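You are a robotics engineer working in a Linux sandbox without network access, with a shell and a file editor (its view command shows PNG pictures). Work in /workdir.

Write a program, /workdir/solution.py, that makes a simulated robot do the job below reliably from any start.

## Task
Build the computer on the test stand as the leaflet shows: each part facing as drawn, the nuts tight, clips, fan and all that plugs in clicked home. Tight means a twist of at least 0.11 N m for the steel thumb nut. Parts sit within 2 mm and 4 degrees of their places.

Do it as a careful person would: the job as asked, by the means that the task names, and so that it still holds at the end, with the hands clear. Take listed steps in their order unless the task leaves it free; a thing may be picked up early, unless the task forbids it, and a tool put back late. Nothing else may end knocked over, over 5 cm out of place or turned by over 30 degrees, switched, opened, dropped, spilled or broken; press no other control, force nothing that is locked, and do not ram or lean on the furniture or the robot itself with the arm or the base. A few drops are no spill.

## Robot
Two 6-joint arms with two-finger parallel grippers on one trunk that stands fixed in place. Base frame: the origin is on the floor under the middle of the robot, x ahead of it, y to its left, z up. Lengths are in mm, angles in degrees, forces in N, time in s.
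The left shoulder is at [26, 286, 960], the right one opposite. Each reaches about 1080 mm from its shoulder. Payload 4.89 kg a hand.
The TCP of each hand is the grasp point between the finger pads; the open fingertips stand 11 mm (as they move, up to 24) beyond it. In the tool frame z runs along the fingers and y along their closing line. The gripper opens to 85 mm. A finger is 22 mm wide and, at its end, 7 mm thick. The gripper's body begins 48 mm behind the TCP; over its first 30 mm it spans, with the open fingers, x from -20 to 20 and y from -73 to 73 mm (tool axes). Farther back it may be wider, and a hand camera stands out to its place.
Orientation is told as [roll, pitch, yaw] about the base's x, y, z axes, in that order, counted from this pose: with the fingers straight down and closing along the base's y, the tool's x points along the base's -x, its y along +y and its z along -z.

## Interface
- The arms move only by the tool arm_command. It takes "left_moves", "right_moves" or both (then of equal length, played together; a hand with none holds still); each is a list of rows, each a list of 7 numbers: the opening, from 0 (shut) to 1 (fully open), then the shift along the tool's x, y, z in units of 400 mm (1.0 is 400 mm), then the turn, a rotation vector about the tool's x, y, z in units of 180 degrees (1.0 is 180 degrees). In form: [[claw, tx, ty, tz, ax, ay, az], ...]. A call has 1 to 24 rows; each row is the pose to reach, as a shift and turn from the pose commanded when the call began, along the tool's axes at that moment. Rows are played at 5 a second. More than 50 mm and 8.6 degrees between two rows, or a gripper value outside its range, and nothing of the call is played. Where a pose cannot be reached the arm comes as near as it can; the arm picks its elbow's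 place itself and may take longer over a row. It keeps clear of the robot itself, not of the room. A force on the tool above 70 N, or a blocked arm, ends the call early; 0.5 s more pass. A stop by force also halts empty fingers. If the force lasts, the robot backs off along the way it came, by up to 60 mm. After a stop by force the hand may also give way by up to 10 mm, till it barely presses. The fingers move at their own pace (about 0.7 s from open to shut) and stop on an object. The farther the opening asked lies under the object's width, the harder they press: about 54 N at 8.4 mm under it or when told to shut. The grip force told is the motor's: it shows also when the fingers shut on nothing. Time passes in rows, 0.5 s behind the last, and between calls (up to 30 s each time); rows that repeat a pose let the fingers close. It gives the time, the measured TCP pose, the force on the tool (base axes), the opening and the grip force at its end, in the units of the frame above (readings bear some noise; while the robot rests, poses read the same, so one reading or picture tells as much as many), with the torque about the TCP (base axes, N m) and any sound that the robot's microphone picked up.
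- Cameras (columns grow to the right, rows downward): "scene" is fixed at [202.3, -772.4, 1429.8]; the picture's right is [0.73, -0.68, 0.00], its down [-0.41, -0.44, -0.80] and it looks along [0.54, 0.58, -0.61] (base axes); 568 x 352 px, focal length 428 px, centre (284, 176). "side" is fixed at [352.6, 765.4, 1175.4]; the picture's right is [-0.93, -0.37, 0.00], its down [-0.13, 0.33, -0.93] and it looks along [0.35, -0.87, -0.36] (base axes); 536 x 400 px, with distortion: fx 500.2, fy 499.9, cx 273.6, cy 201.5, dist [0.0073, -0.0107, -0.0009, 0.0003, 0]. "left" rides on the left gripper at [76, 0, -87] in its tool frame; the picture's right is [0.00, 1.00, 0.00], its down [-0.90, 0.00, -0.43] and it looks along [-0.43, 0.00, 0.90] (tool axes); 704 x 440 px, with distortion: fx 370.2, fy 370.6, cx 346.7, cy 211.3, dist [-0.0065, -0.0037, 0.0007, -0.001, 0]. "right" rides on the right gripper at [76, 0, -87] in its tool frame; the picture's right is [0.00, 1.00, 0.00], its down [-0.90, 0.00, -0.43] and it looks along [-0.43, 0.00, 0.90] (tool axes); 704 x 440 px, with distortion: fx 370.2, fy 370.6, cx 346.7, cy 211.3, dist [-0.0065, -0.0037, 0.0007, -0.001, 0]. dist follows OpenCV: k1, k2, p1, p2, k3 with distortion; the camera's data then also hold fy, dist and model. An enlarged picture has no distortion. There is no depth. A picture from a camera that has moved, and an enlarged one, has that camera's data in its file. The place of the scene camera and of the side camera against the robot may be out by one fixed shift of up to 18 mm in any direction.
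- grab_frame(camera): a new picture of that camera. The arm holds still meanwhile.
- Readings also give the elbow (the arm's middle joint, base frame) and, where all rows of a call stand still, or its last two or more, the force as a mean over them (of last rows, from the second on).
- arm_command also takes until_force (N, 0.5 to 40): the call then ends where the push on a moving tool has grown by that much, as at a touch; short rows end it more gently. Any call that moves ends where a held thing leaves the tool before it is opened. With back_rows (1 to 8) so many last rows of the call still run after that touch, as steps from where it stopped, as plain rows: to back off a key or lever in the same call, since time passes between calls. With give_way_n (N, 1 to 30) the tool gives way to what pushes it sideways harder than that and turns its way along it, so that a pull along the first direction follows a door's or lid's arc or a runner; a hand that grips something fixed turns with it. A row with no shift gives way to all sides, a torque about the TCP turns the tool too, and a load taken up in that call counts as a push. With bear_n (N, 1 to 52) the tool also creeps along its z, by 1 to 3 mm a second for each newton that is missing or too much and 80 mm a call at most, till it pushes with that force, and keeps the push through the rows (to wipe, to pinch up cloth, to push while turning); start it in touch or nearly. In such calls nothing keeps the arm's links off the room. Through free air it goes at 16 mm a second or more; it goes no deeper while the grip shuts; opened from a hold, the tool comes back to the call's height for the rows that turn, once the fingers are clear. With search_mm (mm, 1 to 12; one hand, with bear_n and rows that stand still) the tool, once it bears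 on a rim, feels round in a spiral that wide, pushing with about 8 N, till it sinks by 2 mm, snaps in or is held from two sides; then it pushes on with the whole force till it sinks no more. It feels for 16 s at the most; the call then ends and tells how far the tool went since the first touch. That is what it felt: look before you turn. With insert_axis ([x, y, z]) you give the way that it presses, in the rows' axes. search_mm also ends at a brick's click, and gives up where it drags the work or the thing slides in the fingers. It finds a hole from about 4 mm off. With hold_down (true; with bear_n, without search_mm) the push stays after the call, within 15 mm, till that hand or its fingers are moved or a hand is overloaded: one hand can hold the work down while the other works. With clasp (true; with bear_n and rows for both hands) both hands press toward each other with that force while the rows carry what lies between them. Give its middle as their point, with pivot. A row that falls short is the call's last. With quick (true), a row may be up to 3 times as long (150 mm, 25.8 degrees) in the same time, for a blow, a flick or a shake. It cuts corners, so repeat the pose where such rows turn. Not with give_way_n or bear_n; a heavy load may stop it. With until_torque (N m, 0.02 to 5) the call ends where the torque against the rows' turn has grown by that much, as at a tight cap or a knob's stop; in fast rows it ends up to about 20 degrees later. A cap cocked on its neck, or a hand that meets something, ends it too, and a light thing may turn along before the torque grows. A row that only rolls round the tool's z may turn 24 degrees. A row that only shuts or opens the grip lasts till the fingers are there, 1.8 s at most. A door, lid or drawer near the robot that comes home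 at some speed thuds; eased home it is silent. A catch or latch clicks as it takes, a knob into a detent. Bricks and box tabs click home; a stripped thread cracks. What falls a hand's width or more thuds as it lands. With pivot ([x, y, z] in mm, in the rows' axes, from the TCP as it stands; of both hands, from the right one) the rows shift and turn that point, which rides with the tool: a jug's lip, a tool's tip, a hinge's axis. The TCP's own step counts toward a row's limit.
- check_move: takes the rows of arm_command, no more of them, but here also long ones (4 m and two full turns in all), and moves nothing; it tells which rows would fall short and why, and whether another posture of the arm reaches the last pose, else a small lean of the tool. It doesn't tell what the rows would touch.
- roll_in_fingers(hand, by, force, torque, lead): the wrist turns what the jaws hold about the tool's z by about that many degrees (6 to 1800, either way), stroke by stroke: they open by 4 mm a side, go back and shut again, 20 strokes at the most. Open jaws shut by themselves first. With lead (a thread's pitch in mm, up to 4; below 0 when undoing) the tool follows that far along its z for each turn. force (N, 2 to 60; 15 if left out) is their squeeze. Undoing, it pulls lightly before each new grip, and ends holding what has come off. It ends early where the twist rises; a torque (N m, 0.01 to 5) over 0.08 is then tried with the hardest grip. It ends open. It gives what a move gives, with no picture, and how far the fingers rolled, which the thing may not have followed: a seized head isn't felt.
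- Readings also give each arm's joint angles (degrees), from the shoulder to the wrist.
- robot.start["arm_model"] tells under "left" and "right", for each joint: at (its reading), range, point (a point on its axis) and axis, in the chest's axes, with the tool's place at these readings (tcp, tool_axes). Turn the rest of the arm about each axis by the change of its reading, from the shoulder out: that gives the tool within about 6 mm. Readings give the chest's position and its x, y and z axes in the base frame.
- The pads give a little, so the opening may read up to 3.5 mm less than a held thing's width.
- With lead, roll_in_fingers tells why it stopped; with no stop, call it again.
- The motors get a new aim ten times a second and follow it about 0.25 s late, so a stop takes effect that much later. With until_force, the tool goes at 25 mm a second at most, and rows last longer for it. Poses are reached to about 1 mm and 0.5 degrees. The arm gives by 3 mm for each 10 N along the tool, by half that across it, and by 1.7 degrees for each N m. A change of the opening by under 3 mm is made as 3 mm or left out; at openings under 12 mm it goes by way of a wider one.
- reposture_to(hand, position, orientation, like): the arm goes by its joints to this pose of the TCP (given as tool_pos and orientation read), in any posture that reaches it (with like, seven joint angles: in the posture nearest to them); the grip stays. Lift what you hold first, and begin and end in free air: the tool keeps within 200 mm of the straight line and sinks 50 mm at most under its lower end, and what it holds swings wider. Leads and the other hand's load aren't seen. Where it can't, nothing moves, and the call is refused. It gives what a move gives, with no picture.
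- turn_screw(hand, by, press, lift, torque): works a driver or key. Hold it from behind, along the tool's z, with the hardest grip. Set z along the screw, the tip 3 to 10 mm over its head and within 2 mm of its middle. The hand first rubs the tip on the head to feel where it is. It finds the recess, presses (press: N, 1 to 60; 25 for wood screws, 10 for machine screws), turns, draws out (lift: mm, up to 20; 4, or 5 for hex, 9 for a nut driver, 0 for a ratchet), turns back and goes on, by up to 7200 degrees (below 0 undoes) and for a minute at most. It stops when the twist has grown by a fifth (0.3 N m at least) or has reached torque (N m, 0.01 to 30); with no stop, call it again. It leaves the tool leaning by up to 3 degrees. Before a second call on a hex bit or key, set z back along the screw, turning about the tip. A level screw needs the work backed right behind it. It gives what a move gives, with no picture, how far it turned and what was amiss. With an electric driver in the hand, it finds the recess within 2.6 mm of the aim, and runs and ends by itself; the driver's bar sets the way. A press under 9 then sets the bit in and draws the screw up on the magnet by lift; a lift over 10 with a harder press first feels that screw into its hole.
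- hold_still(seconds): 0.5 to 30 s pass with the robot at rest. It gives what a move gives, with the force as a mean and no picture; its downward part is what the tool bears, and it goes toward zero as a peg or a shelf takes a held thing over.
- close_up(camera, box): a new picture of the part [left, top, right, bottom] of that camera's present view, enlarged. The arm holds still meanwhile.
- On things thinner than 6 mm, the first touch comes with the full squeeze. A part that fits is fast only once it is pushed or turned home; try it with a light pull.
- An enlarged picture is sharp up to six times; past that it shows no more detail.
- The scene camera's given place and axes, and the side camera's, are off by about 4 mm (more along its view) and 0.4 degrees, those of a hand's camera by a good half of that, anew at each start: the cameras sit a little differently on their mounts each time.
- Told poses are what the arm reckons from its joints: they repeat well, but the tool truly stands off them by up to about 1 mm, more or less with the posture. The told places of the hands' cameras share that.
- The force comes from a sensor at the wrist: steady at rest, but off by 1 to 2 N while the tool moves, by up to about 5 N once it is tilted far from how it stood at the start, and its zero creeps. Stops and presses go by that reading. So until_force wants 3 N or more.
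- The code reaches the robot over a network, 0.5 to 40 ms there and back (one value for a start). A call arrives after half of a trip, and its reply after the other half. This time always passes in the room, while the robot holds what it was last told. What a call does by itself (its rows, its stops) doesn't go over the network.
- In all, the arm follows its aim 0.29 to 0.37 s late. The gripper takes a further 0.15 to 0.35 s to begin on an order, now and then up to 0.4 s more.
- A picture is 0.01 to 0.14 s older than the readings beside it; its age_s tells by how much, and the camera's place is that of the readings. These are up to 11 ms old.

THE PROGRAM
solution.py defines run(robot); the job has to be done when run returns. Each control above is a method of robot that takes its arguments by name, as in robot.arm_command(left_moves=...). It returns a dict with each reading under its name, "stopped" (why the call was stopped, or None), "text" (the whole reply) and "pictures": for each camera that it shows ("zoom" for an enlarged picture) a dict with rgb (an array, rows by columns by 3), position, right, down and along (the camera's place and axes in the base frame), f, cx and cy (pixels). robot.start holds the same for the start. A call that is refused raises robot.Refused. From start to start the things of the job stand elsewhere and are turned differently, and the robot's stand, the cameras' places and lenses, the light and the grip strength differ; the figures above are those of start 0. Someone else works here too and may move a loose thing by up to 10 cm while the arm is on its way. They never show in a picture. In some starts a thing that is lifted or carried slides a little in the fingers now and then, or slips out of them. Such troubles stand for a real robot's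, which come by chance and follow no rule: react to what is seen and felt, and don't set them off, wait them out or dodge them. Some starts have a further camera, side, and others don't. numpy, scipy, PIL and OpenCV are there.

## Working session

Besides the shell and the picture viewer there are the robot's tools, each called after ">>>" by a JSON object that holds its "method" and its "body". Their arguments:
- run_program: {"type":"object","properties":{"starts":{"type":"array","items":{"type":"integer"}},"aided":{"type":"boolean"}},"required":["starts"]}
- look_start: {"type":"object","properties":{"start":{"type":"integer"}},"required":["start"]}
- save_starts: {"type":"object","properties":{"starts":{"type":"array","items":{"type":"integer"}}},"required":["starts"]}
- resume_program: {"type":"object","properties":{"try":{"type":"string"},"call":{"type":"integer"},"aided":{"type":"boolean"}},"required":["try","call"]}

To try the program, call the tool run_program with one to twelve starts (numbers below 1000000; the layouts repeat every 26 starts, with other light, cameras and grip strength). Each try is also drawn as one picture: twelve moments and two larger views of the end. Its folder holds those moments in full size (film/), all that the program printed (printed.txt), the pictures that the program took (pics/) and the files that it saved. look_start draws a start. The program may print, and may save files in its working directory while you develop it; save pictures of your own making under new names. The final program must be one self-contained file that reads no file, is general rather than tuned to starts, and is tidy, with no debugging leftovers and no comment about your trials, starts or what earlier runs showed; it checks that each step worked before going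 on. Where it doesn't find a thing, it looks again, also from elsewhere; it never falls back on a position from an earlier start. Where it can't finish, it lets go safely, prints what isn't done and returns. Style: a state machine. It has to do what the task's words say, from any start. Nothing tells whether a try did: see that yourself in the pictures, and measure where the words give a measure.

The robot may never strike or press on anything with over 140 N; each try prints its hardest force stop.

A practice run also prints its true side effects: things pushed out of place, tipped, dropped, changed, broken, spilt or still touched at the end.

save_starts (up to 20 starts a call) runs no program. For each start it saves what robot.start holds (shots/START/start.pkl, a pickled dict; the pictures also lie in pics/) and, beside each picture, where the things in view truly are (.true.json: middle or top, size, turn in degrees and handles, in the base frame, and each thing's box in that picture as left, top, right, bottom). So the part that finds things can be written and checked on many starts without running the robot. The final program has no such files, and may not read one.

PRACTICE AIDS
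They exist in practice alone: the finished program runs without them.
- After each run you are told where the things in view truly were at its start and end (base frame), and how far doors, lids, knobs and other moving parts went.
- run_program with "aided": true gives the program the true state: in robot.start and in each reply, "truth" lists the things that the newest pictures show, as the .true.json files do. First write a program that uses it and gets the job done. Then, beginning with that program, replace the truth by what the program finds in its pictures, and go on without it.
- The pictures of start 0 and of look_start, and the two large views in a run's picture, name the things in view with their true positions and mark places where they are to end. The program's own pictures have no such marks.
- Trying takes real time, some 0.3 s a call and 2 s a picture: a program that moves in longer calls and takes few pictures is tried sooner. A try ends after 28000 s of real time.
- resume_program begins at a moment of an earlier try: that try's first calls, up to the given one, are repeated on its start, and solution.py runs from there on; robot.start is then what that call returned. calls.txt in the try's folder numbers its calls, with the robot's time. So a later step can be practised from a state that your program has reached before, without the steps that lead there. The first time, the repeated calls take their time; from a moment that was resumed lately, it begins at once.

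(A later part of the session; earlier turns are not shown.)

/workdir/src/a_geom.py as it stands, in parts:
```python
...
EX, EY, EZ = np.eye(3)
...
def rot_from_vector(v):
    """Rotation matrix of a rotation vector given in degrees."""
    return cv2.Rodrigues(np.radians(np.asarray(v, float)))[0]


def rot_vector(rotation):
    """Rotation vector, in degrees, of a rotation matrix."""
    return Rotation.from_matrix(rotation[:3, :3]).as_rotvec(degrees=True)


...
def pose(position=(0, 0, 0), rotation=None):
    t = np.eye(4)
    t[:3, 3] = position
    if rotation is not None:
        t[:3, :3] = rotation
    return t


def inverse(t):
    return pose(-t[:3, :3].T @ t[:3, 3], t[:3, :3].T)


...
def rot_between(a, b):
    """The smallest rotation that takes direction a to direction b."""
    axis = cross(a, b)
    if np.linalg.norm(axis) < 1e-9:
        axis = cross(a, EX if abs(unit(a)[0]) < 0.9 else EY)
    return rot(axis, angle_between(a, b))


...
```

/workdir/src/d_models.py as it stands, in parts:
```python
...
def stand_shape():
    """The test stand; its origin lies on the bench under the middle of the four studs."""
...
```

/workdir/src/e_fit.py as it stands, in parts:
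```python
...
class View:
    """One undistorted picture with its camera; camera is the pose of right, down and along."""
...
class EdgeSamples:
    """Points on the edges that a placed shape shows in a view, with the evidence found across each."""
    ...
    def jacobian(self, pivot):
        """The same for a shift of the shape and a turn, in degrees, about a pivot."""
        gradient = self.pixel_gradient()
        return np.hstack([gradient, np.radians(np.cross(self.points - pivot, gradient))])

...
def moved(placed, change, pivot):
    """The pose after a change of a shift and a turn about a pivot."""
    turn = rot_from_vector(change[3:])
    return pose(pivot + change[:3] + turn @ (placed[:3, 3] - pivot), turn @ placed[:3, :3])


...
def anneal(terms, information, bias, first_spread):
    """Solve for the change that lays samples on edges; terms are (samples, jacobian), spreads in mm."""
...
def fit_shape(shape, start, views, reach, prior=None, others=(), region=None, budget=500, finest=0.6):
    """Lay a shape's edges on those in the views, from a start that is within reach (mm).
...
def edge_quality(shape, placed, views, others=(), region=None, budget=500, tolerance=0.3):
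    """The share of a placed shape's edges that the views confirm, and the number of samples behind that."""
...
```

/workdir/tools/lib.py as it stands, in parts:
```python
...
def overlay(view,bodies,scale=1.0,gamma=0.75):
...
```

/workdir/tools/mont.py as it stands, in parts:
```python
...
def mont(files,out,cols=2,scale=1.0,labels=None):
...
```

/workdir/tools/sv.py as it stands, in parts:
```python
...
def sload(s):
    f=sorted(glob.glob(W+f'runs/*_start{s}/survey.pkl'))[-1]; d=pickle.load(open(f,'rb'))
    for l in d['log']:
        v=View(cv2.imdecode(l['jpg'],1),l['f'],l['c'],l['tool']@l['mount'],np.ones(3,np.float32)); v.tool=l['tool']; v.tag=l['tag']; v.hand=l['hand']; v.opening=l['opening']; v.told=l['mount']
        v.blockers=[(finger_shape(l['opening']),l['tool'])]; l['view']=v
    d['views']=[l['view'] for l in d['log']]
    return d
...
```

```bash
cd /workdir; cat exp/survey.py; cat tools/lib.py tools/sv.py tools/build.py tools/mont.py; cat tools/pfit.py tools/groups.py; ls runs pics start0 start0/pics
```

```text
import pickle,time
def run(robot):
    t0=time.time()
    arms={n:Arm(robot,n) for n in('left','right')}; log=[]
    def rec(a,tag,*k):
        v=a.look(*k); log.append(dict(tag=tag,hand=a.name,jpg=cv2.imencode('.png',v.rgb)[1],f=v.focal,c=v.centre,tool=v.tool,mount=a.told_mount,opening=a.opening))
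    d=[t['centre'] for t in robot.start['truth'] if 'memory' in t['name']][0]
    B=pose([661,505,740],rot(EZ,-41)) if d[1]>0 else pose([925,-170,740],rot(EZ,-90)) if d[0]>930 else pose([865,-120,740],rot(EZ,-90))
    Wd=B@inverse(pose([865,-120,740],rot(EZ,-90)))
    fixed=[Boxes.at([((600,1300),(-1500,1500),(0,830)),((1190,1400),(-1500,1500),(0,2000)),((985,1200),(-310,90),(740,840)),((1020,1200),(-310,90),(740,1010)),((690,1200),(580,1100),(740,1150))],Wd,0)]
    def go(a,T,op=None):
        o=arms['left' if a.name=='right' else 'right']
        obs=Boxes.joined(fixed+[o.boxes([o.kinematics.solve(o.aim)])])
        p=find_route(a,a.aim,T,obs,85,None)
        if p is None: return False
        s=a.play([a.kinematics.forward(q) for q in p[1:]]+[T]*3,op)
        if s: print('STOP',s)
        return True
    def home(a,az): return a.kinematics.forward(vec(az,-20,100,88,90,0))
    for a in arms.values():
        print(a.name,np.round(home(a,0)[:3,3]),go(a,home(a,0)))
    for a in arms.values():
        for az in (-40,-5,30):
            ok=go(a,home(a,az)) ; rec(a,f'high{az}')
            if not ok: print('fail',az)
        go(a,home(a,-10))
    for a in arms.values():
        for op in (85,40,15):
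            a.rest(5,op); rec(a,f'pads{op}',apply(a.pose,[0,0,5]),max(22,op*0.42))
        a.rest(4,85)
    todo=[(x,y) for k,y in enumerate((330,180,30,-120,-270,-420,-570)) for x in (690,860,1030)[::1 if k%2 else -1] if not(x>1000 and -300<y<100)]
    for a in arms.values():
        for x,y in list(todo):
            P=apply(Wd,[x,y,740])
            if a.name=='left' and P[1]<-100: continue
            az=heading(a.kinematics.base-P); done=False
            for tilt in (0,15,30,42):
                for T in viewpoints(a,P,tilt,az,255)[:5]:
                    if go(a,T): rec(a,f's{x}_{y}_{tilt}'); done=True; break
                if done: todo.remove((x,y)); break
        P=B[:3,3]+EZ*10; az=heading(a.kinematics.base-P)
        for tilt,da in ((35,-70),(40,0),(35,70)):
            for T in viewpoints(a,P,tilt,az+da,300)[:5]:
                if go(a,T): rec(a,f'cal{da}'); break
        go(a,home(a,-10))
    print('left over',todo,len(log),time.time()-t0,time.process_time())
    pickle.dump(dict(log=log,truth=robot.start['truth'],B=B),open('survey.pkl','wb'))
"""loads the sources with fit parameters P(..) live"""
import re,pickle,sys,time
W='/workdir/'
class PVs(list):
    used=set()
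    def __getitem__(s,i): s.used.add(i); return list.__getitem__(s,i)
MSRC=open(W+'src/d_models.py').read()
_m=list(re.finditer(r'\bP\((-?[\d.]+)\)',MSRC))
PV=PVs(float(m.group(1)) for m in _m)
_c=iter(range(9999))
MCODE=compile(re.sub(r'\bP\((-?[\d.]+)\)',lambda m:f'PV[{next(_c)}]',MSRC),'models','exec')
for f in('a_geom','b_kin','c_solid'): exec(compile(open(W+f'src/{f}.py').read(),f,'exec'))
exec(MCODE)
import glob
for f in sorted(glob.glob(W+'src/[e-z]_*.py')): exec(compile(open(f).read(),f,'exec'))
def remodel(): exec(MCODE,globals())
def write_params():
    it=iter(list(PV)); open(W+'src/d_models.py','w').write(re.sub(r'\bP\((-?[\d.]+)\)',lambda m:'P(%.1f)'%next(it),MSRC))
def pline(i): return MSRC.count('\n',0,_m[i].start())+1
_L={}
def load(run):
    if run not in _L: _L[run]=pickle.load(open(W+f'runs/{run}/log.pkl','rb'))
    return _L[run]
def campose(p): return pose(p['position'],Rotation.from_matrix(np.column_stack([p['right'],p['down'],p['along']])).as_matrix())
def mkview(l,gain=(1,1,1)):
    p=l['pic']; v=View(p['rgb'],p['f'],(p['cx'],p['cy']),campose(p),np.float32(gain)*np.ones(3,np.float32)); return v
def overlay(view,bodies,scale=1.0,gamma=0.75):
    im=(255*np.clip((view.rgb*view.gain)[:,:,::-1]/255.,0,1)**gamma).astype(np.uint8)
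    im=cv2.resize(im,None,fx=scale,fy=scale,interpolation=cv2.INTER_AREA if scale<1 else cv2.INTER_CUBIC)
    for k,(sh,T) in enumerate(bodies):
        s=EdgeSamples(sh,T,view,0.3,[b for j,b in enumerate(bodies) if j!=k],budget=4000)
        if not s.count: continue
        a=s.agreement(1.5)
        for p,g in zip((s.pixels+0.5)*scale-0.5,a):
            x,y=int(round(p[0])),int(round(p[1]))
            if 0<=y<im.shape[0] and 0<=x<im.shape[1]: im[y,x]=(0,255,0) if g>0.25 else (0,0,255)
    return im
sys.path.insert(0,W+'tools')
from mont import mont
from lib import *
import glob
def sload(s):
    f=sorted(glob.glob(W+f'runs/*_start{s}/survey.pkl'))[-1]; d=pickle.load(open(f,'rb'))
    for l in d['log']:
        v=View(cv2.imdecode(l['jpg'],1),l['f'],l['c'],l['tool']@l['mount'],np.ones(3,np.float32)); v.tool=l['tool']; v.tag=l['tag']; v.hand=l['hand']; v.opening=l['opening']; v.told=l['mount']
        v.blockers=[(finger_shape(l['opening']),l['tool'])]; l['view']=v
    d['views']=[l['view'] for l in d['log']]
    return d
if __name__=='__main__':
    d=sload(int(sys.argv[1])); V=[v for v in d['views'] if re.search(sys.argv[2],v.tag)]
    mont([overlay(v,[],float(sys.argv[4])) for v in V],W+'v/a.png',int(sys.argv[3]),1,[v.hand[0]+' '+v.tag for v in V])
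"""build.py [extra files...]: concatenates src/*.py (+ extras) into solution.py"""
import sys,glob,re
s=''.join(open(f).read() for f in sorted(glob.glob('/workdir/src/*.py')))
s=re.sub(r'\bP\((-?[\d.]+)\)',r'\1',s)
for f in sys.argv[1:]: s+='\n\n'+open(f).read()
compile(s,'solution.py','exec'); open('/workdir/solution.py','w').write(s); print(s.count('\n'),'lines')
import sys,cv2,numpy as np
def mont(files,out,cols=2,scale=1.0,labels=None):
    ims=[cv2.imread(f) if isinstance(f,str) else f for f in files]
    h=max(i.shape[0] for i in ims); w=max(i.shape[1] for i in ims)
    rows=(len(ims)+cols-1)//cols
    M=np.zeros((rows*h,cols*w,3),np.uint8)
    for k,i in enumerate(ims):
        i=i.copy()
        lab=labels[k] if labels else (files[k] if isinstance(files[k],str) else str(k))
        cv2.putText(i,lab[-40:],(3,14),0,0.5,(0,255,255),1)
        M[k//cols*h:k//cols*h+i.shape[0],k%cols*w:k%cols*w+i.shape[1]]=i
    if scale!=1: M=cv2.resize(M,None,fx=scale,fy=scale,interpolation=cv2.INTER_AREA if scale<1 else cv2.INTER_CUBIC)
    cv2.imwrite(out,M)
if __name__=='__main__':
    mont(sys.argv[4:],sys.argv[1],int(sys.argv[2]),float(sys.argv[3]))
import sys; sys.path.insert(0,'/workdir/tools')
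import lib
from lib import *
import os
CF=W+'tools/pfit_cache.pkl'
C=pickle.load(open(CF,'rb')) if os.path.exists(CF) else {'mount':{},'pose':{},'view':{}}
def save(): pickle.dump(C,open(CF,'wb'))
GAIN={'010_start0':128/vec(119,106,100),'011_start0':128/vec(119,106,100),'010_start2':128/vec(107,106,101),'011_start2':128/vec(107,106,101),'011_start8':128/vec(112,106,98)}
def dpose(d): return pose(d[:3],rot_from_vector(d[3:6]))
class Group:
    def __init__(s,name,run,idx,init,holder=None,others=()):
        s.name,s.run,s.idx,s.holder,s.others=name,run,list(idx),holder,others
        s.key=(name,run,s.idx[0]); s.L=[load(run)[i] for i in s.idx]
        s.views=[mkview(l,GAIN.get(run,1.15)) for l in s.L]
        s.told=[(inverse(l['tool'][holder]) if holder else np.eye(4))@v.camera for l,v in zip(s.L,s.views)]
        s.f0=[v.focal for v in s.views]; s.mk=(run,s.L[0]['hand']); C['mount'].setdefault(s.mk,np.zeros(7))
        s.init=init
        if holder:
            for l,v in zip(s.L,s.views): v.up=l['tool'][holder][2,:3]
        s.opening=s.L[0]['opening'][holder] if holder else None
        if holder and name!='finger':
            for v in s.views: v.blockers=[(lib.finger_shape(s.opening),np.eye(4))]
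        s.update()
    def shape(s): return lib.finger_shape(s.opening) if s.name=='finger' else getattr(lib,s.name+'_shape')()
    def update(s):
        m=C['mount'][s.mk]
        for i,v,t,f in zip(s.idx,s.views,s.told,s.f0):
            v.camera=t@dpose(m)@dpose(C['view'].get((s.run,i),np.zeros(6))); v.focal=f*(1+m[6])
    @property
    def T(s): return C['pose'][s.key]
    def start(s,reach=5,force=False):
        if s.key in C['pose'] and not force: return s
        inits=s.init if isinstance(s.init,list) else [s.init]; sh=s.shape()
        F=sorted((fit_shape(sh,T,s.views[:8],reach,budget=200,finest=1.5) for T in inits),key=lambda f:-f.quality)
        print(s.name,'start q',[round(f.quality,2) for f in F[:5]],np.round(F[0].pose[:3,3],1)); C['pose'][s.key]=F[0].pose if s.name!='finger' else np.eye(4)
        return s
    def show(s,sel=None,cols=3,scale=0.9,out='v/a.png'):
        sh=s.shape(); sel=sel or range(len(s.views))
        ims=[overlay(s.views[k],[(sh,s.T)],scale) for k in sel]
        if out: mont(ims,W+out,cols,1,[str(s.idx[k]) for k in sel])
        return ims
def joint(groups,reaches,fit_params=True,psig=1.0,mount_sig=1,verbose=True):
    PV.used.clear(); remodel(); top=set(PV.used); PV.used.clear()
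    base=[g.shape() for g in groups]; cand=sorted(PV.used|top) if fit_params else []
    D={}
    for i in cand:
        v=list.__getitem__(PV,i); PV[i]=v+0.05; remodel()
        d=[(g.shape().edge_ends-b.edge_ends)/0.05 for g,b in zip(groups,base)]; PV[i]=v
        if max(np.abs(x).max() for x in d)>1e-6: D[i]=d
    remodel(); ids=list(D); n=len(ids); p0=np.array([list.__getitem__(PV,i) for i in ids])
    Dg=[np.stack([D[i][k] for i in ids],-1) if n else None for k in range(len(groups))]
    mks=sorted({g.mk for g in groups}); vks=sorted({(g.run,i) for g in groups for i in g.idx})
    oG=n; oM=oG+6*len(groups); oV=oM+7*len(mks); N=oV+6*len(vks)
    for reach in reaches:
        sig=np.r_[[psig]*n,np.concatenate([[1e-3]*6 if g.name=='finger' else [10.]*6 for g in groups]),np.tile(np.r_[[3.]*3,[.4]*3,0.0002]*mount_sig,len(mks)),np.tile([.2]*3+[.05]*3,len(vks))]
        cur=np.r_[np.array([list.__getitem__(PV,i) for i in ids])-p0,np.zeros(6*len(groups)),np.concatenate([C['mount'][k] for k in mks]),np.concatenate([C['view'].get(k,np.zeros(6)) for k in vks])]
        terms=[];piv=[]
        for k,g in enumerate(groups):
            sh=g.shape(); pv=apply(g.T,sh.centre); piv.append(pv)
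            for i,v in zip(g.idx,g.views):
                s=EdgeSamples(sh,g.T,v,reach,g.others,budget=1200)
                if s.count<5: continue
                Jc=-s.jacobian(v.position); R=v.camera[:3,:3]; Jc=np.hstack([Jc[:,:3]@R,Jc[:,3:]@R])
                Jf=np.sum((s.pixels-v.centre)*s.across,1)[:,None]
                J=[s.jacobian(pv),Jc,Jf,Jc]; m=oM+7*mks.index(g.mk); w=oV+6*vks.index((g.run,i))
                col=list(range(oG+6*k,oG+6*k+6))+list(range(m,m+7))+list(range(w,w+6))
                if n:
                    d=Dg[k][s.edge]; d=d[:,0]*(1-s.share)[:,None,None]+d[:,1]*s.share[:,None,None]
                    J=[np.einsum('sk,skp->sp',s.pixel_gradient()@g.T[:3,:3],d)]+J; col=list(range(n))+col
                terms.append((s,np.hstack(J),np.array(col)))
        x=np.zeros(N)
        for spread in np.geomspace(0.6*reach,0.6*reach/3.5,6):
            A=np.diag(sig**-2.); b=-cur*sig**-2.
            for s,J,col in terms:
                px=max(spread*s.view.focal/np.median(s.depth),0.9*s.stride)
                found,sure=s.pull(J@x[col],px); w=sure/px**2*0.3
                A[np.ix_(col,col)]+=J.T@(J*w[:,None]); b[col]+=J.T@(w*found)
            x=np.linalg.solve(A,b)
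        for j,i in enumerate(ids): PV[i]=list.__getitem__(PV,i)+x[j]
        remodel()
        for k,g in enumerate(groups): C['pose'][g.key]=moved(g.T,x[oG+6*k:oG+6*k+6],piv[k])
        for j,k in enumerate(mks): C['mount'][k]=C['mount'][k]+x[oM+7*j:oM+7*j+7]
        for j,k in enumerate(vks): C['view'][k]=C['view'].get(k,np.zeros(6))+x[oV+6*j:oV+6*j+6]
        for g in groups: g.update()
    sd=np.sqrt(np.diag(np.linalg.inv(A)))
    if verbose:
        for k in mks: print('mount',k,np.round(C['mount'][k][:6],2),round(C['mount'][k][6],4))
        print('view rms',np.round(np.sqrt(np.mean([C['view'][k]**2 for k in vks],0)),3))
        for g in groups: print(g.name,'q',np.round(edge_quality(g.shape(),g.T,g.views,g.others),2),np.round(g.T[:3,3],2),np.round(Rotation.from_matrix(g.T[:3,:3]).as_euler('xyz',degrees=True),2))
        last=None
        for j,i in enumerate(ids):
            if pline(i)!=last: last=pline(i); print('\n L%d'%last if j else ' L%d'%last,end='')
            print(' %g>%.2f%s'%(round(p0[j],1),list.__getitem__(PV,i),'?' if sd[j]>0.3*psig else ''),end='')
        print()
def yawp(x,y,z,yaw,R=np.eye(3)): return pose([x,y,z],rot(EZ,yaw)@R)
def colours(groups):
    acc={}
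    names={tuple(map(float,v)):k for k,v in vars(lib).items() if k.isupper() and isinstance(v,tuple) and len(v)==3 and all(isinstance(a,int) for a in v)}
    for g in groups:
        sh=g.shape()
        for v in g.views:
            px=np.stack(np.meshgrid(np.arange(2,v.width-2,5),np.arange(2,v.height-2,5)),-1).reshape(-1,2)
            d,o,c,nr=trace([(sh,g.T)]+v.blockers,v,px.astype(float)); rgb=v.rgb[px[:,1],px[:,0]]*v.gain
            for col in np.unique(c[o==0],axis=0):
                m=(o==0)&(c==col).all(1)
                for nm,mm in(('up',m&(nr@v.up>0.8)),('side',m&(np.abs(nr@v.up)<0.3))):
                    acc.setdefault((g.name,names.get(tuple(col),str(col))),{}).setdefault(nm,[]).append(rgb[mm])
    for k,a in acc.items():
        print(k,*[f"{nm} {np.round(np.median(np.vstack(x),0)).astype(int)}" for nm,x in a.items() if len(np.vstack(x))>10])
from pfit import *
def centred(name,c,Rs):
    sh=getattr(lib,name+'_shape')()
    return [pose(np.array(c,float)-R@sh.centre,R) for R in Rs]
def yaws(y,n,R=np.eye(3)): return [rot(EZ,y+360/n*k)@R for k in range(n)]
R0='010_start0'
def static():
    G={}
    G['processor']=Group('processor',R0,range(39,46),centred('processor',(699,20,755.5),yaws(1,4)))
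    G['cooler']=Group('cooler',R0,range(46,53),centred('cooler',(685,-168,758),yaws(89,1)))
    G['stick']=Group('stick',R0,range(53,60),centred('stick',(693,-298,745),yaws(-86,2)))
    G['fan']=Group('fan',R0,range(60,67),centred('fan',(676,-454,747),yaws(30,1)))
    G['clip']=Group('clip',R0,range(67,73),centred('clip',(807,-142,752),yaws(101,4,rot(EY,90))))
    G['nut']=Group('nut',R0,range(73,76),centred('nut',(627,-105,745),yaws(0,1))+centred('nut',(632,-62,745),yaws(0,1)))
    G['memory']=Group('memory',R0,range(26,32),centred('memory',(890,-453,764),yaws(-90,1)),others=[(lib.memory_shape(),centred('memory',(890,-491,764),yaws(-90,1))[0]),(Shape([box((700,1000),(-600,-300),(740,753.5),WOOD)]),np.eye(4))])
    G['cell']=Group('cell',R0,range(32,39),centred('cell',(799,-349,763),yaws(-90,1)),others=[(Shape([box((700,1000),(-600,-300),(740,753.5),WOOD)]),np.eye(4))])
    G['power']=Group('power',R0,[83,84,86,88],centred('power',(924,-538,745),yaws(-109,4,rot(EY,-96))))
    G['beeper']=Group('beeper','011_start0',range(16,22),centred('beeper',(972,23,746),yaws(0,12,rot(EY,90))))
    return G
def held():
    G={}
    flat=[FINGERS_DOWN@R for R in yaws(0,2,rot(EX,90))]; up=[FINGERS_DOWN@R for R in yaws(0,2)]; up90=[FINGERS_DOWN@R for R in yaws(90,2)]
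    def add(name,run,i0,Rs,zs,xs=(0,)):
        o=load(run)[i0]['opening']; h='right' if load(run)[i0]['hand']=='left' else 'left'; tip=lib.fingertip_reach(o[h])
        G[name]=Group(name,run,range(i0,i0+8),sum([centred(name,(x,0,tip+z),Rs) for z in zs for x in xs],[]),h)
        G['f'+name]=Group('finger',run,range(i0,i0+8),np.eye(4),h)
    add('network','011_start2',0,flat,(-4,0)); add('power','011_start2',8,[FINGERS_DOWN@R for R in yaws(0,2,rot(EY,-96))],(-4,0))
    add('graphics','011_start2',16,flat,(-4,0)); add('cooler','011_start2',24,up[:1],(0,5,10)); add('processor','011_start2',32,up+up90,(-3,))
    add('stick','011_start2',40,up,(0,3)); add('diagnostic','011_start8',0,flat,(-4,0)); add('memory','011_start8',8,up90,(0,4))
    add('cell','011_start8',16,up,(0,-3),(-3,3)); add('fan','011_start8',24,up[:1],(0,3))
    return G
pics:

runs:
003_start0
004_start0
005_start0
006_start0
006_start3
007_start0
007_start1
007_start2
007_start3
008_start1
009_start21
010_start0
010_start2
011_start0
011_start2
011_start8
012_start0
012_start9
013_start1
013_start10
013_start11
013_start12
013_start13
013_start2
013_start3
013_start4
013_start5
013_start6
013_start7
013_start8
014_start14
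014_start15
014_start16
014_start17
014_start18
014_start19
014_start20
014_start21
014_start22
014_start23
014_start24
014_start25

start0:
pics

start0/pics:
000_left.json
000_left.png
000_right.json
000_right.png
000_scene.json
000_scene.png
000_side.json
000_side.png
```

View /workdir/start0/pics/000_scene.png

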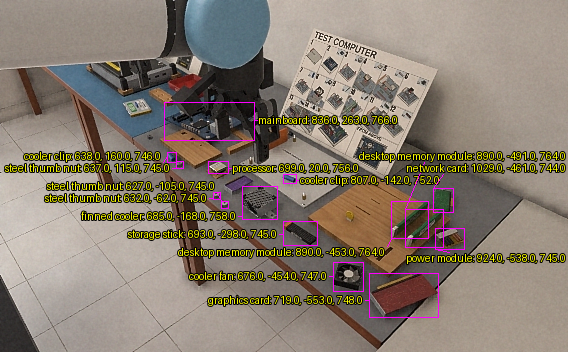

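```bash
cd /workdir/tools; python sv.py 0 high 3 0.75; cp ../v/a.png ../v/b.png; python sv.py 0 '^s' 5 0.5; python -c "
from sv import *
d=sload(0)
for t in d['truth']: print(t)
print([ (v.tag,v.rgb.shape,round(v.focal)) for v in d['views']][:14])"
```

```text
{'name': 'mainboard', 'centre': [836.0, 263.0, 766.0], 'size': [226.0, 186.0, 30.0], 'yaw': 94.0, 'tilt': 5, 'foot_top_z': [740.0, 792.0]}
{'name': 'processor', 'centre': [699.0, 20.0, 756.0], 'size': [38.0, 38.0, 6.0], 'yaw': 1.0, 'tilt': 0, 'foot_top_z': [753.0, 758.0]}
{'name': 'finned cooler', 'centre': [685.0, -168.0, 758.0], 'size': [108.0, 58.0, 36.0], 'yaw': 89.0, 'tilt': 0, 'foot_top_z': [740.0, 776.0]}
{'name': 'steel thumb nut', 'centre': [649.0, 299.0, 745.0], 'size': [16.0, 16.0, 10.0], 'yaw': 78.0, 'tilt': 0, 'foot_top_z': [740.0, 750.0]}
{'name': 'steel thumb nut', 'centre': [627.0, -105.0, 745.0], 'size': [16.0, 16.0, 10.0], 'yaw': 45.0, 'tilt': 0, 'foot_top_z': [740.0, 750.0]}
{'name': 'steel thumb nut', 'centre': [637.0, 115.0, 745.0], 'size': [16.0, 16.0, 10.0], 'yaw': 32.0, 'tilt': 0, 'foot_top_z': [740.0, 750.0]}
{'name': 'steel thumb nut', 'centre': [632.0, -62.0, 745.0], 'size': [16.0, 16.0, 10.0], 'yaw': 166.0, 'tilt': 0, 'foot_top_z': [740.0, 750.0]}
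{'name': 'storage stick', 'centre': [693.0, -298.0, 745.0], 'size': [80.0, 22.0, 10.0], 'yaw': -86.0, 'tilt': 0, 'foot_top_z': [740.0, 750.0]}
{'name': 'cooler clip', 'centre': [807.0, -142.0, 752.0], 'size': [13.0, 13.0, 34.0], 'yaw': 101.0, 'tilt': 90, 'foot_top_z': [746.0, 759.0]}
{'name': 'cooler clip', 'centre': [638.0, 160.0, 746.0], 'size': [13.0, 13.0, 34.0], 'yaw': 169.0, 'tilt': 90, 'foot_top_z': [738.0, 754.0]}
{'name': 'cooler fan', 'centre': [676.0, -454.0, 747.0], 'size': [50.0, 50.0, 15.0], 'yaw': 30.0, 'tilt': 0, 'foot_top_z': [740.0, 755.0]}
{'name': 'desktop memory module', 'centre': [890.0, -453.0, 764.0], 'size': [6.0, 133.0, 32.0], 'yaw': -90.0, 'tilt': 0, 'foot_top_z': [748.0, 780.0]}
{'name': 'desktop memory module', 'centre': [890.0, -491.0, 764.0], 'size': [6.0, 133.0, 32.0], 'yaw': -90.0, 'tilt': 0, 'foot_top_z': [748.0, 780.0]}
{'name': 'power module', 'centre': [924.0, -538.0, 745.0], 'size': [11.0, 52.0, 38.0], 'yaw': -109.0, 'tilt': 96, 'foot_top_z': [738.0, 752.0]}
{'name': 'network card', 'centre': [1029.0, -461.0, 744.0], 'size': [72.0, 12.0, 44.0], 'yaw': -151.0, 'tilt': 90, 'foot_top_z': [734.0, 753.0]}
{'name': 'graphics card', 'centre': [719.0, -553.0, 748.0], 'size': [122.0, 15.0, 58.0], 'yaw': -20.0, 'tilt': 90, 'foot_top_z': [740.0, 755.0]}
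[('high-40', (442, 704, 3), 365), ('high-5', (442, 704, 3), 365), ('high30', (442, 704, 3), 365), ('high-40', (442, 704, 3), 365), ('high-5', (442, 704, 3), 365), ('high30', (442, 704, 3), 365), ('pads85', (442, 704, 3), 705), ('pads40', (442, 704, 3), 1146), ('pads15', (442, 704, 3), 1146), ('pads85', (442, 704, 3), 705), ('pads40', (442, 704, 3), 1146), ('pads15', (442, 704, 3), 1146), ('s1030_330_0', (442, 704, 3), 365), ('s860_330_0', (442, 704, 3), 365)]
```

View /workdir/v/b.png

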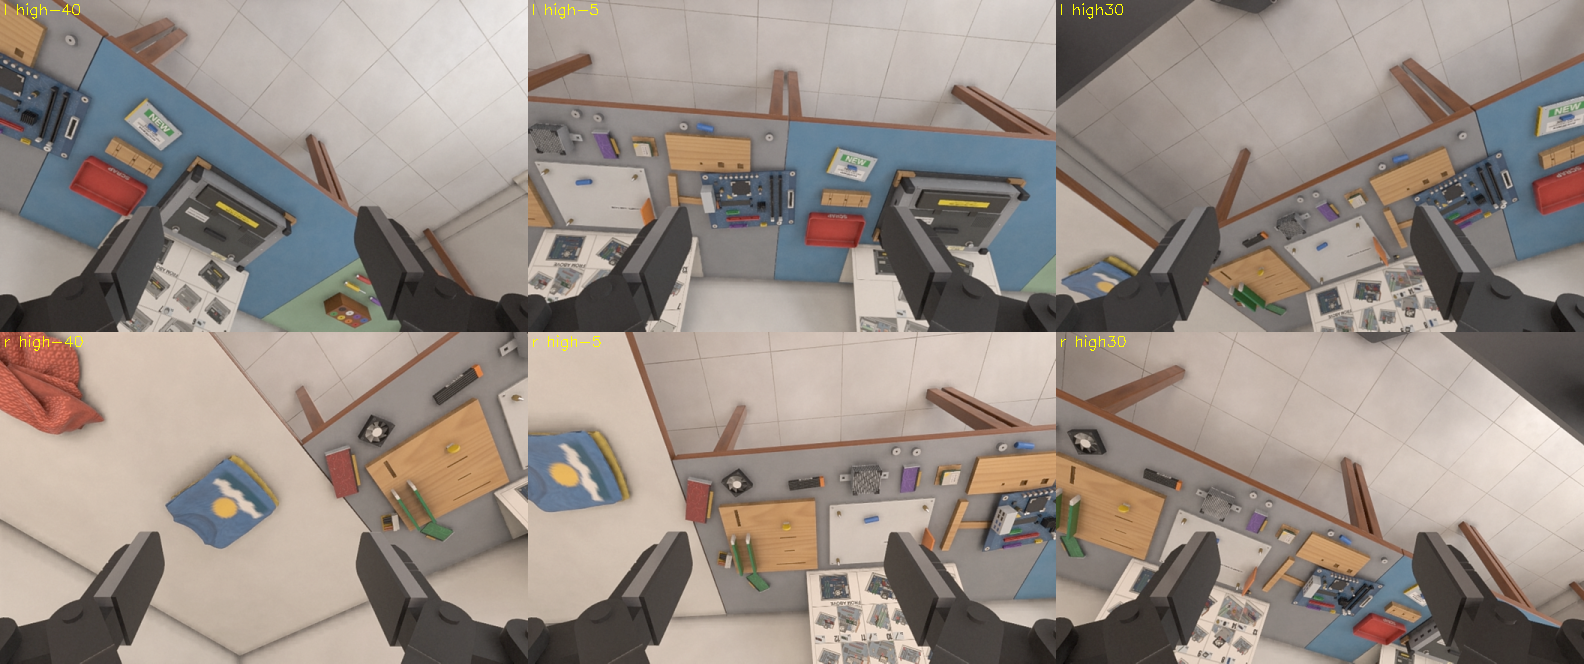

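View /workdir/v/a.png

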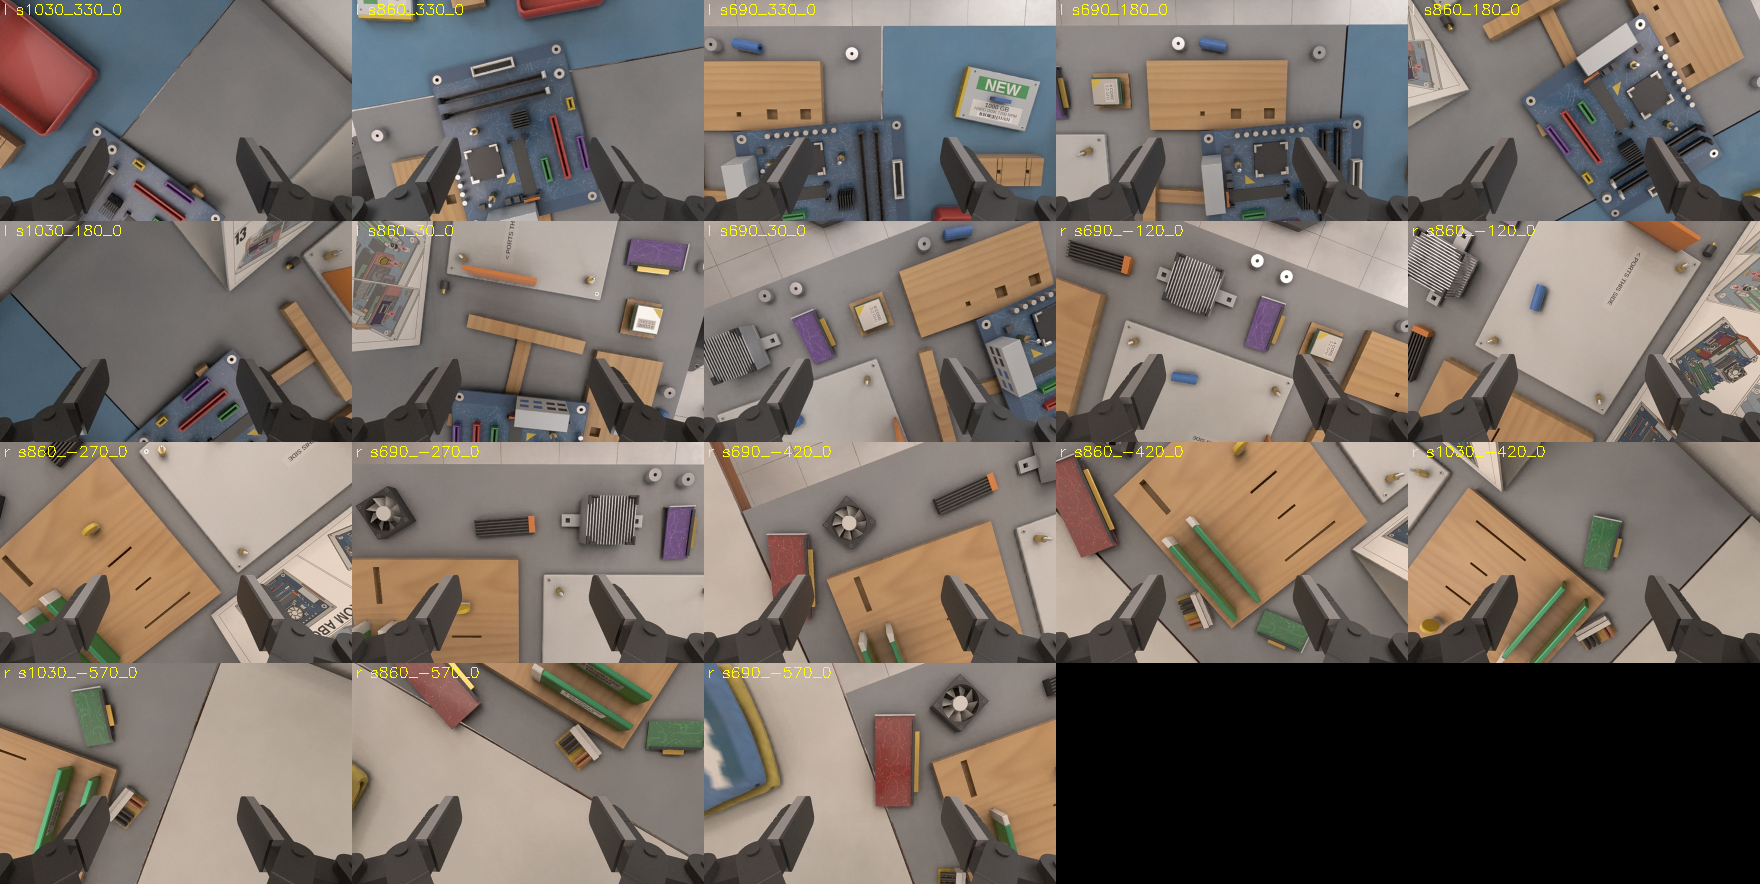

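```bash
cd /workdir; cat > src/i_calib.py <<'EOF'


# ----------------------------------------------------------------------------
# Calibrating a hand's camera.
# ----------------------------------------------------------------------------

def calibrate(arm, pad_views, stand_views, stand, reaches):
    """Find the camera's true mount from pictures of the own finger pads and of the stand.  Gives the stand's pose."""
    shape = stand_shape()
    loose = np.r_[[4.0] * 3, [0.5] * 3, [20.0] * 3, 0.5, 0.5, 5.0]
    for reach in reaches:
        terms = []
        for view in pad_views + stand_views:
            view.camera = view.tool @ arm.mount
            if view in stand_views:
                samples = EdgeSamples(shape, stand, view, reach)
            else:
                bare = View(view.rgb, view.focal, view.centre, view.camera, view.gain)
                samples = EdgeSamples(*view.blockers[0], bare, reach / 2)
            if samples.count > 3:
                of_camera = -samples.jacobian(view.position) @ np.kron(np.eye(2), view.camera[:3, :3])
                terms.append((samples, np.hstack([of_camera, samples.jacobian(stand[:3, 3]) * (view in stand_views)])))
        so_far = inverse(arm.told_mount) @ arm.mount
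        lean = rot_vector(rot_between(EZ, stand[:3, 2]))
        bias = -np.r_[so_far[:3, 3], rot_vector(so_far), 0, 0, 0, lean] / loose ** 2
        change, _ = anneal(terms, np.diag(loose ** -2.0), bias, 0.6 * reach)
        arm.mount = arm.mount @ pose(change[:3], rot_from_vector(change[3:6]))
        stand = moved(stand, change[6:], stand[:3, 3])
    for view in pad_views + stand_views:
        view.camera = view.tool @ arm.mount
    return stand
EOF
cd tools; cat > t_cal.py <<'EOF'
from sv import *
class A: pass
for s in map(int,sys.argv[1:]):
    d=sload(s)
    for h in('left','right'):
        V=[v for v in d['views'] if v.hand==h]; a=A(); a.told_mount=a.mount=V[0].told
        for v in V: v.gain=np.float32([1.12,1.2,1.25])
        pads=[v for v in V if v.tag.startswith('pads')]; cal=[v for v in V if v.tag.startswith('cal')]
        if not cal: print(s,h,'no views'); continue
        t=time.time()
        B=fit_shape(stand_shape(),d['B'],cal,30,finest=4).pose
        B=calibrate(a,pads,cal,B,(8,5,3,2,1.2,0.8))
        m=inverse(a.told_mount)@a.mount
        q=[round(edge_quality(stand_shape(),B,[v],tolerance=0.5)[0],2) for v in cal]
        qp=[round(edge_quality(*v.blockers[0],[View(v.rgb,v.focal,v.centre,v.camera,v.gain)])[0],2) for v in pads]
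        print(s,h[0],np.round(m[:3,3],2),np.round(rot_vector(m),2),np.round(B[:3,3],2),np.round(Rotation.from_matrix(B[:3,:3]).as_euler('xyz',degrees=True),2),q,qp,round(time.time()-t,1))
EOF
python t_cal.py 0 1 2 3 7 9 11 19
```

```text
0 l [ 0.6  -0.04  1.99] [ 0.37 -0.08  0.07] [ 864.24 -120.8   738.3 ] [  0.09   0.26 -89.92] [0.82, 0.84, 0.87] [0.45, 0.56, 0.35] 0.5
0 r [-1.18  1.66  3.15] [-0.07  0.08 -0.05] [ 864.4  -119.62  737.76] [  0.26   0.23 -89.93] [0.81, 0.81, 0.74] [0.47, 0.5, 0.44] 0.5
1 l [-1.48  1.02  5.16] [ 0.22  0.19 -0.26] [ 864.61 -119.19  737.99] [  0.13   0.15 -89.6 ] [0.54, 0.57, 0.56] [0.38, 0.53, 0.39] 0.4
1 r [ 1.    1.49 -0.19] [ 0.16 -0.19  0.44] [ 864.02 -119.89  738.21] [  0.22   0.13 -90.46] [0.82, 0.7, 0.66] [0.53, 0.47, 0.36] 0.5
2 l [-0.6  -1.75  4.97] [ 0.31  0.36 -0.27] [ 865.13 -120.14  738.84] [  0.29   0.17 -89.75] [0.73, 0.81, 0.8] [0.46, 0.62, 0.3] 0.5
2 r [0.08 2.07 2.34] [ 0.36  0.02 -0.63] [ 864.32 -119.88  739.23] [  0.42   0.14 -89.77] [0.51, 0.67, 0.67] [0.5, 0.42, 0.31] 0.5
3 l [0.8  0.09 2.34] [ 0.39 -0.21  0.12] [ 864.9  -120.29  737.76] [  0.09   0.26 -89.97] [0.84, 0.87, 0.89] [0.47, 0.59, 0.51] 0.5
3 r [ 1.31 -2.15 -1.69] [-0.06  0.15  0.06] [ 865.16 -120.41  737.47] [ 3.800e-01  1.000e-02 -8.998e+01] [0.83, 0.84, 0.82] [0.49, 0.53, 0.29] 0.5
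7 l [0.56 1.9  1.66] [ 0.36  0.09 -0.02] [ 915.75 -170.02  738.81] [  0.22   0.17 -89.74] [0.66, 0.82, 0.79] [0.34, 0.39, 0.35] 0.5
7 r [-2.04  1.8  -4.38] [0.2  0.26 0.21] [ 916.52 -167.69  738.72] [  0.37   0.75 -90.21] [0.74, 0.78, 0.75] [0.46, 0.44, 0.27] 0.5
9 l [ 0.08  2.56 -1.94] [-0.07  0.02 -0.09] [696.5  526.42 738.25] [  0.23   0.09 -44.99] [0.69, 0.64, 0.69] [0.38, 0.5, 0.28] 0.5
9 r [ 0.91  2.5  -1.02] [ 0.03 -0.16  0.13] [696.11 526.08 736.58] [ 3.000e-02  6.000e-02 -4.482e+01] [0.61] [0.43, 0.49, 0.34] 0.3
11 l [-0.46 -0.98  0.94] [-0.09  0.17 -0.23] [ 865.3  -119.14  738.11] [  0.27   0.17 -89.75] [0.42, 0.44, 0.48] [0.49, 0.6, 0.46] 0.4
11 r [-1.21  2.78 -1.58] [0.58 0.01 0.34] [ 863.96 -119.96  738.4 ] [  0.22   0.19 -90.02] [0.75, 0.73, 0.69] [0.47, 0.48, 0.4] 0.5
19 l [-1.32  0.73  1.37] [ 0.08  0.32 -0.13] [ 865.56 -119.42  738.26] [  0.25   0.23 -89.96] [0.59, 0.72, 0.76] [0.47, 0.52, 0.48] 0.5
19 r [0.24 3.9  2.39] [ 0.11  0.61 -0.31] [ 863.79 -117.88  738.59] [  0.3    0.57 -89.47] [0.68, 0.71, 0.77] [0.59, 0.49, 0.29] 0.5
```

```bash
cd /workdir/tools; cat > t_cal2.py <<'EOF'
from sv import *
class A: pass
s=int(sys.argv[1]); d=sload(s); ims=[]
for h in('right',):
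    V=[v for v in d['views'] if v.hand==h]; a=A(); a.told_mount=a.mount=V[0].told
    for v in V: v.gain=np.float32([1.12,1.2,1.25])
    pads=[v for v in V if v.tag.startswith('pads')]; cal=[v for v in V if v.tag.startswith('cal')]
    B=fit_shape(stand_shape(),d['B'],cal,30,finest=4).pose
    B=calibrate(a,pads,cal,B,(8,5,3,2,1.2,0.8))
    for v in pads:
        b=v.blockers; v.blockers=[]; ims.append(overlay(v,b,1,0.55))
    for v in cal: ims.append(overlay(v,[(stand_shape(),B)],1,1))
mont(ims,W+'v/a.png',3,0.9)
EOF
python t_cal2.py 0
```

```text
(no output)
```

View /workdir/v/a.png

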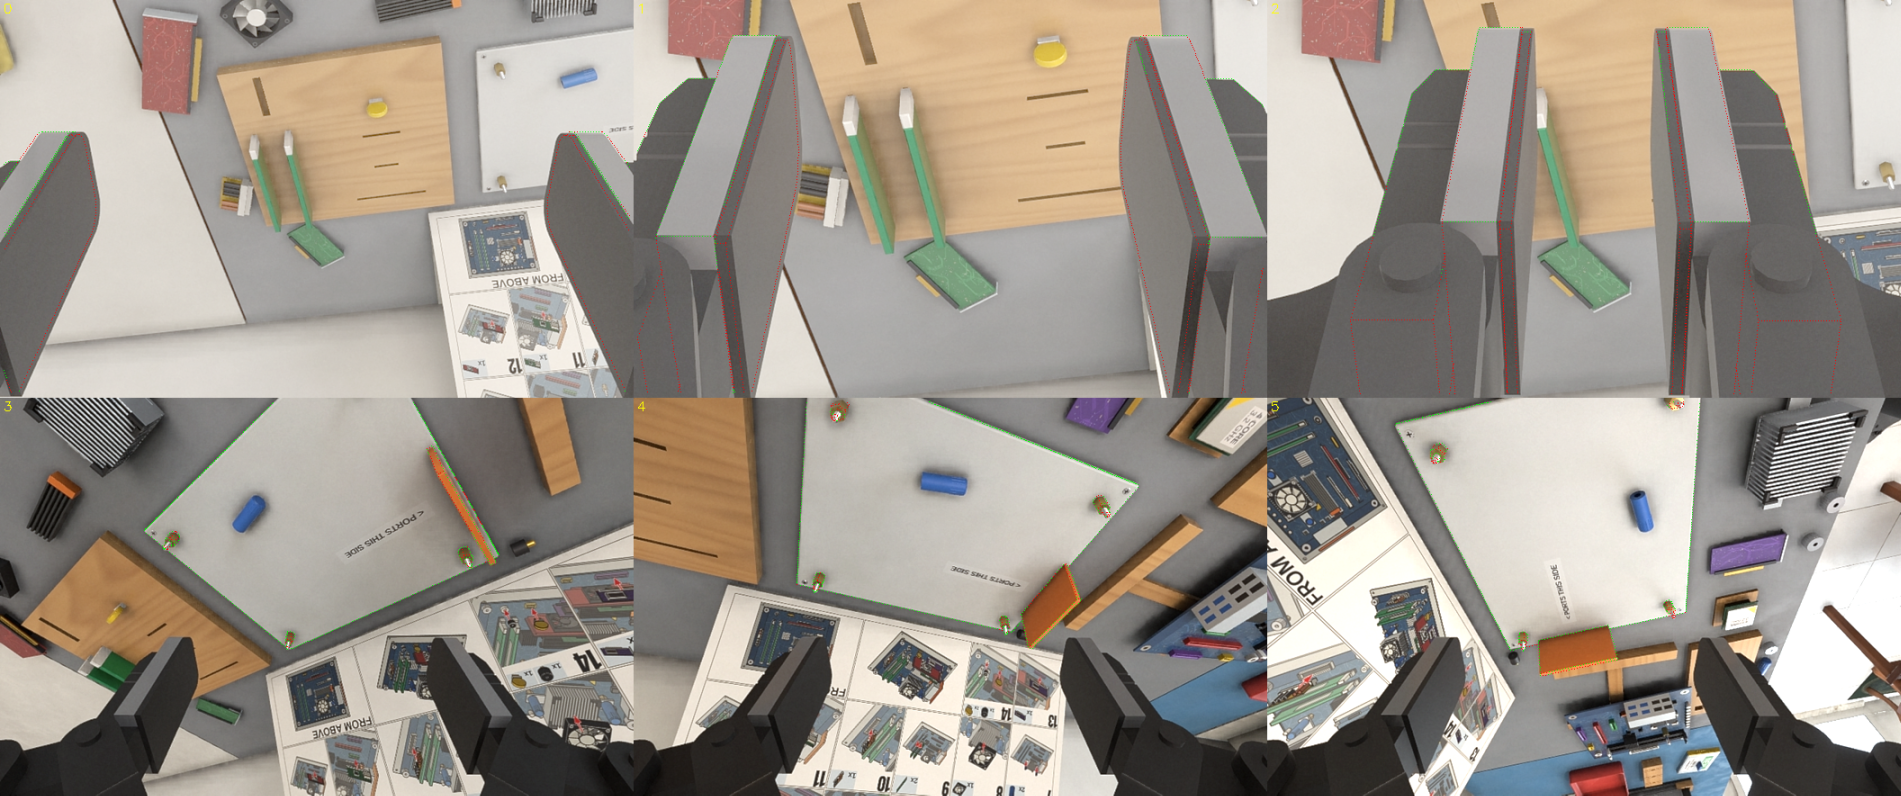

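```bash
cd /workdir/tools; python - <<'EOF'
from sv import *
d=sload(3)
V=[v for v in d['views'] if v.tag in('pads40','pads15','pads85') and v.hand=='right']
ims=[]
for v,(x0,y0) in zip(V,((0,120),(0,10),(130,10))):
    im=(255*np.clip(v.rgb[:,:,::-1]/255.*1.6,0,1)**0.7).astype(np.uint8)[y0:y0+320,x0:x0+220]
    ims.append(cv2.resize(im,None,fx=2.8,fy=2.8,interpolation=cv2.INTER_CUBIC)); print(v.opening)
mont(ims,W+'v/a.png',3,1)
EOF
```

```text
85.2
40.0
14.8
```

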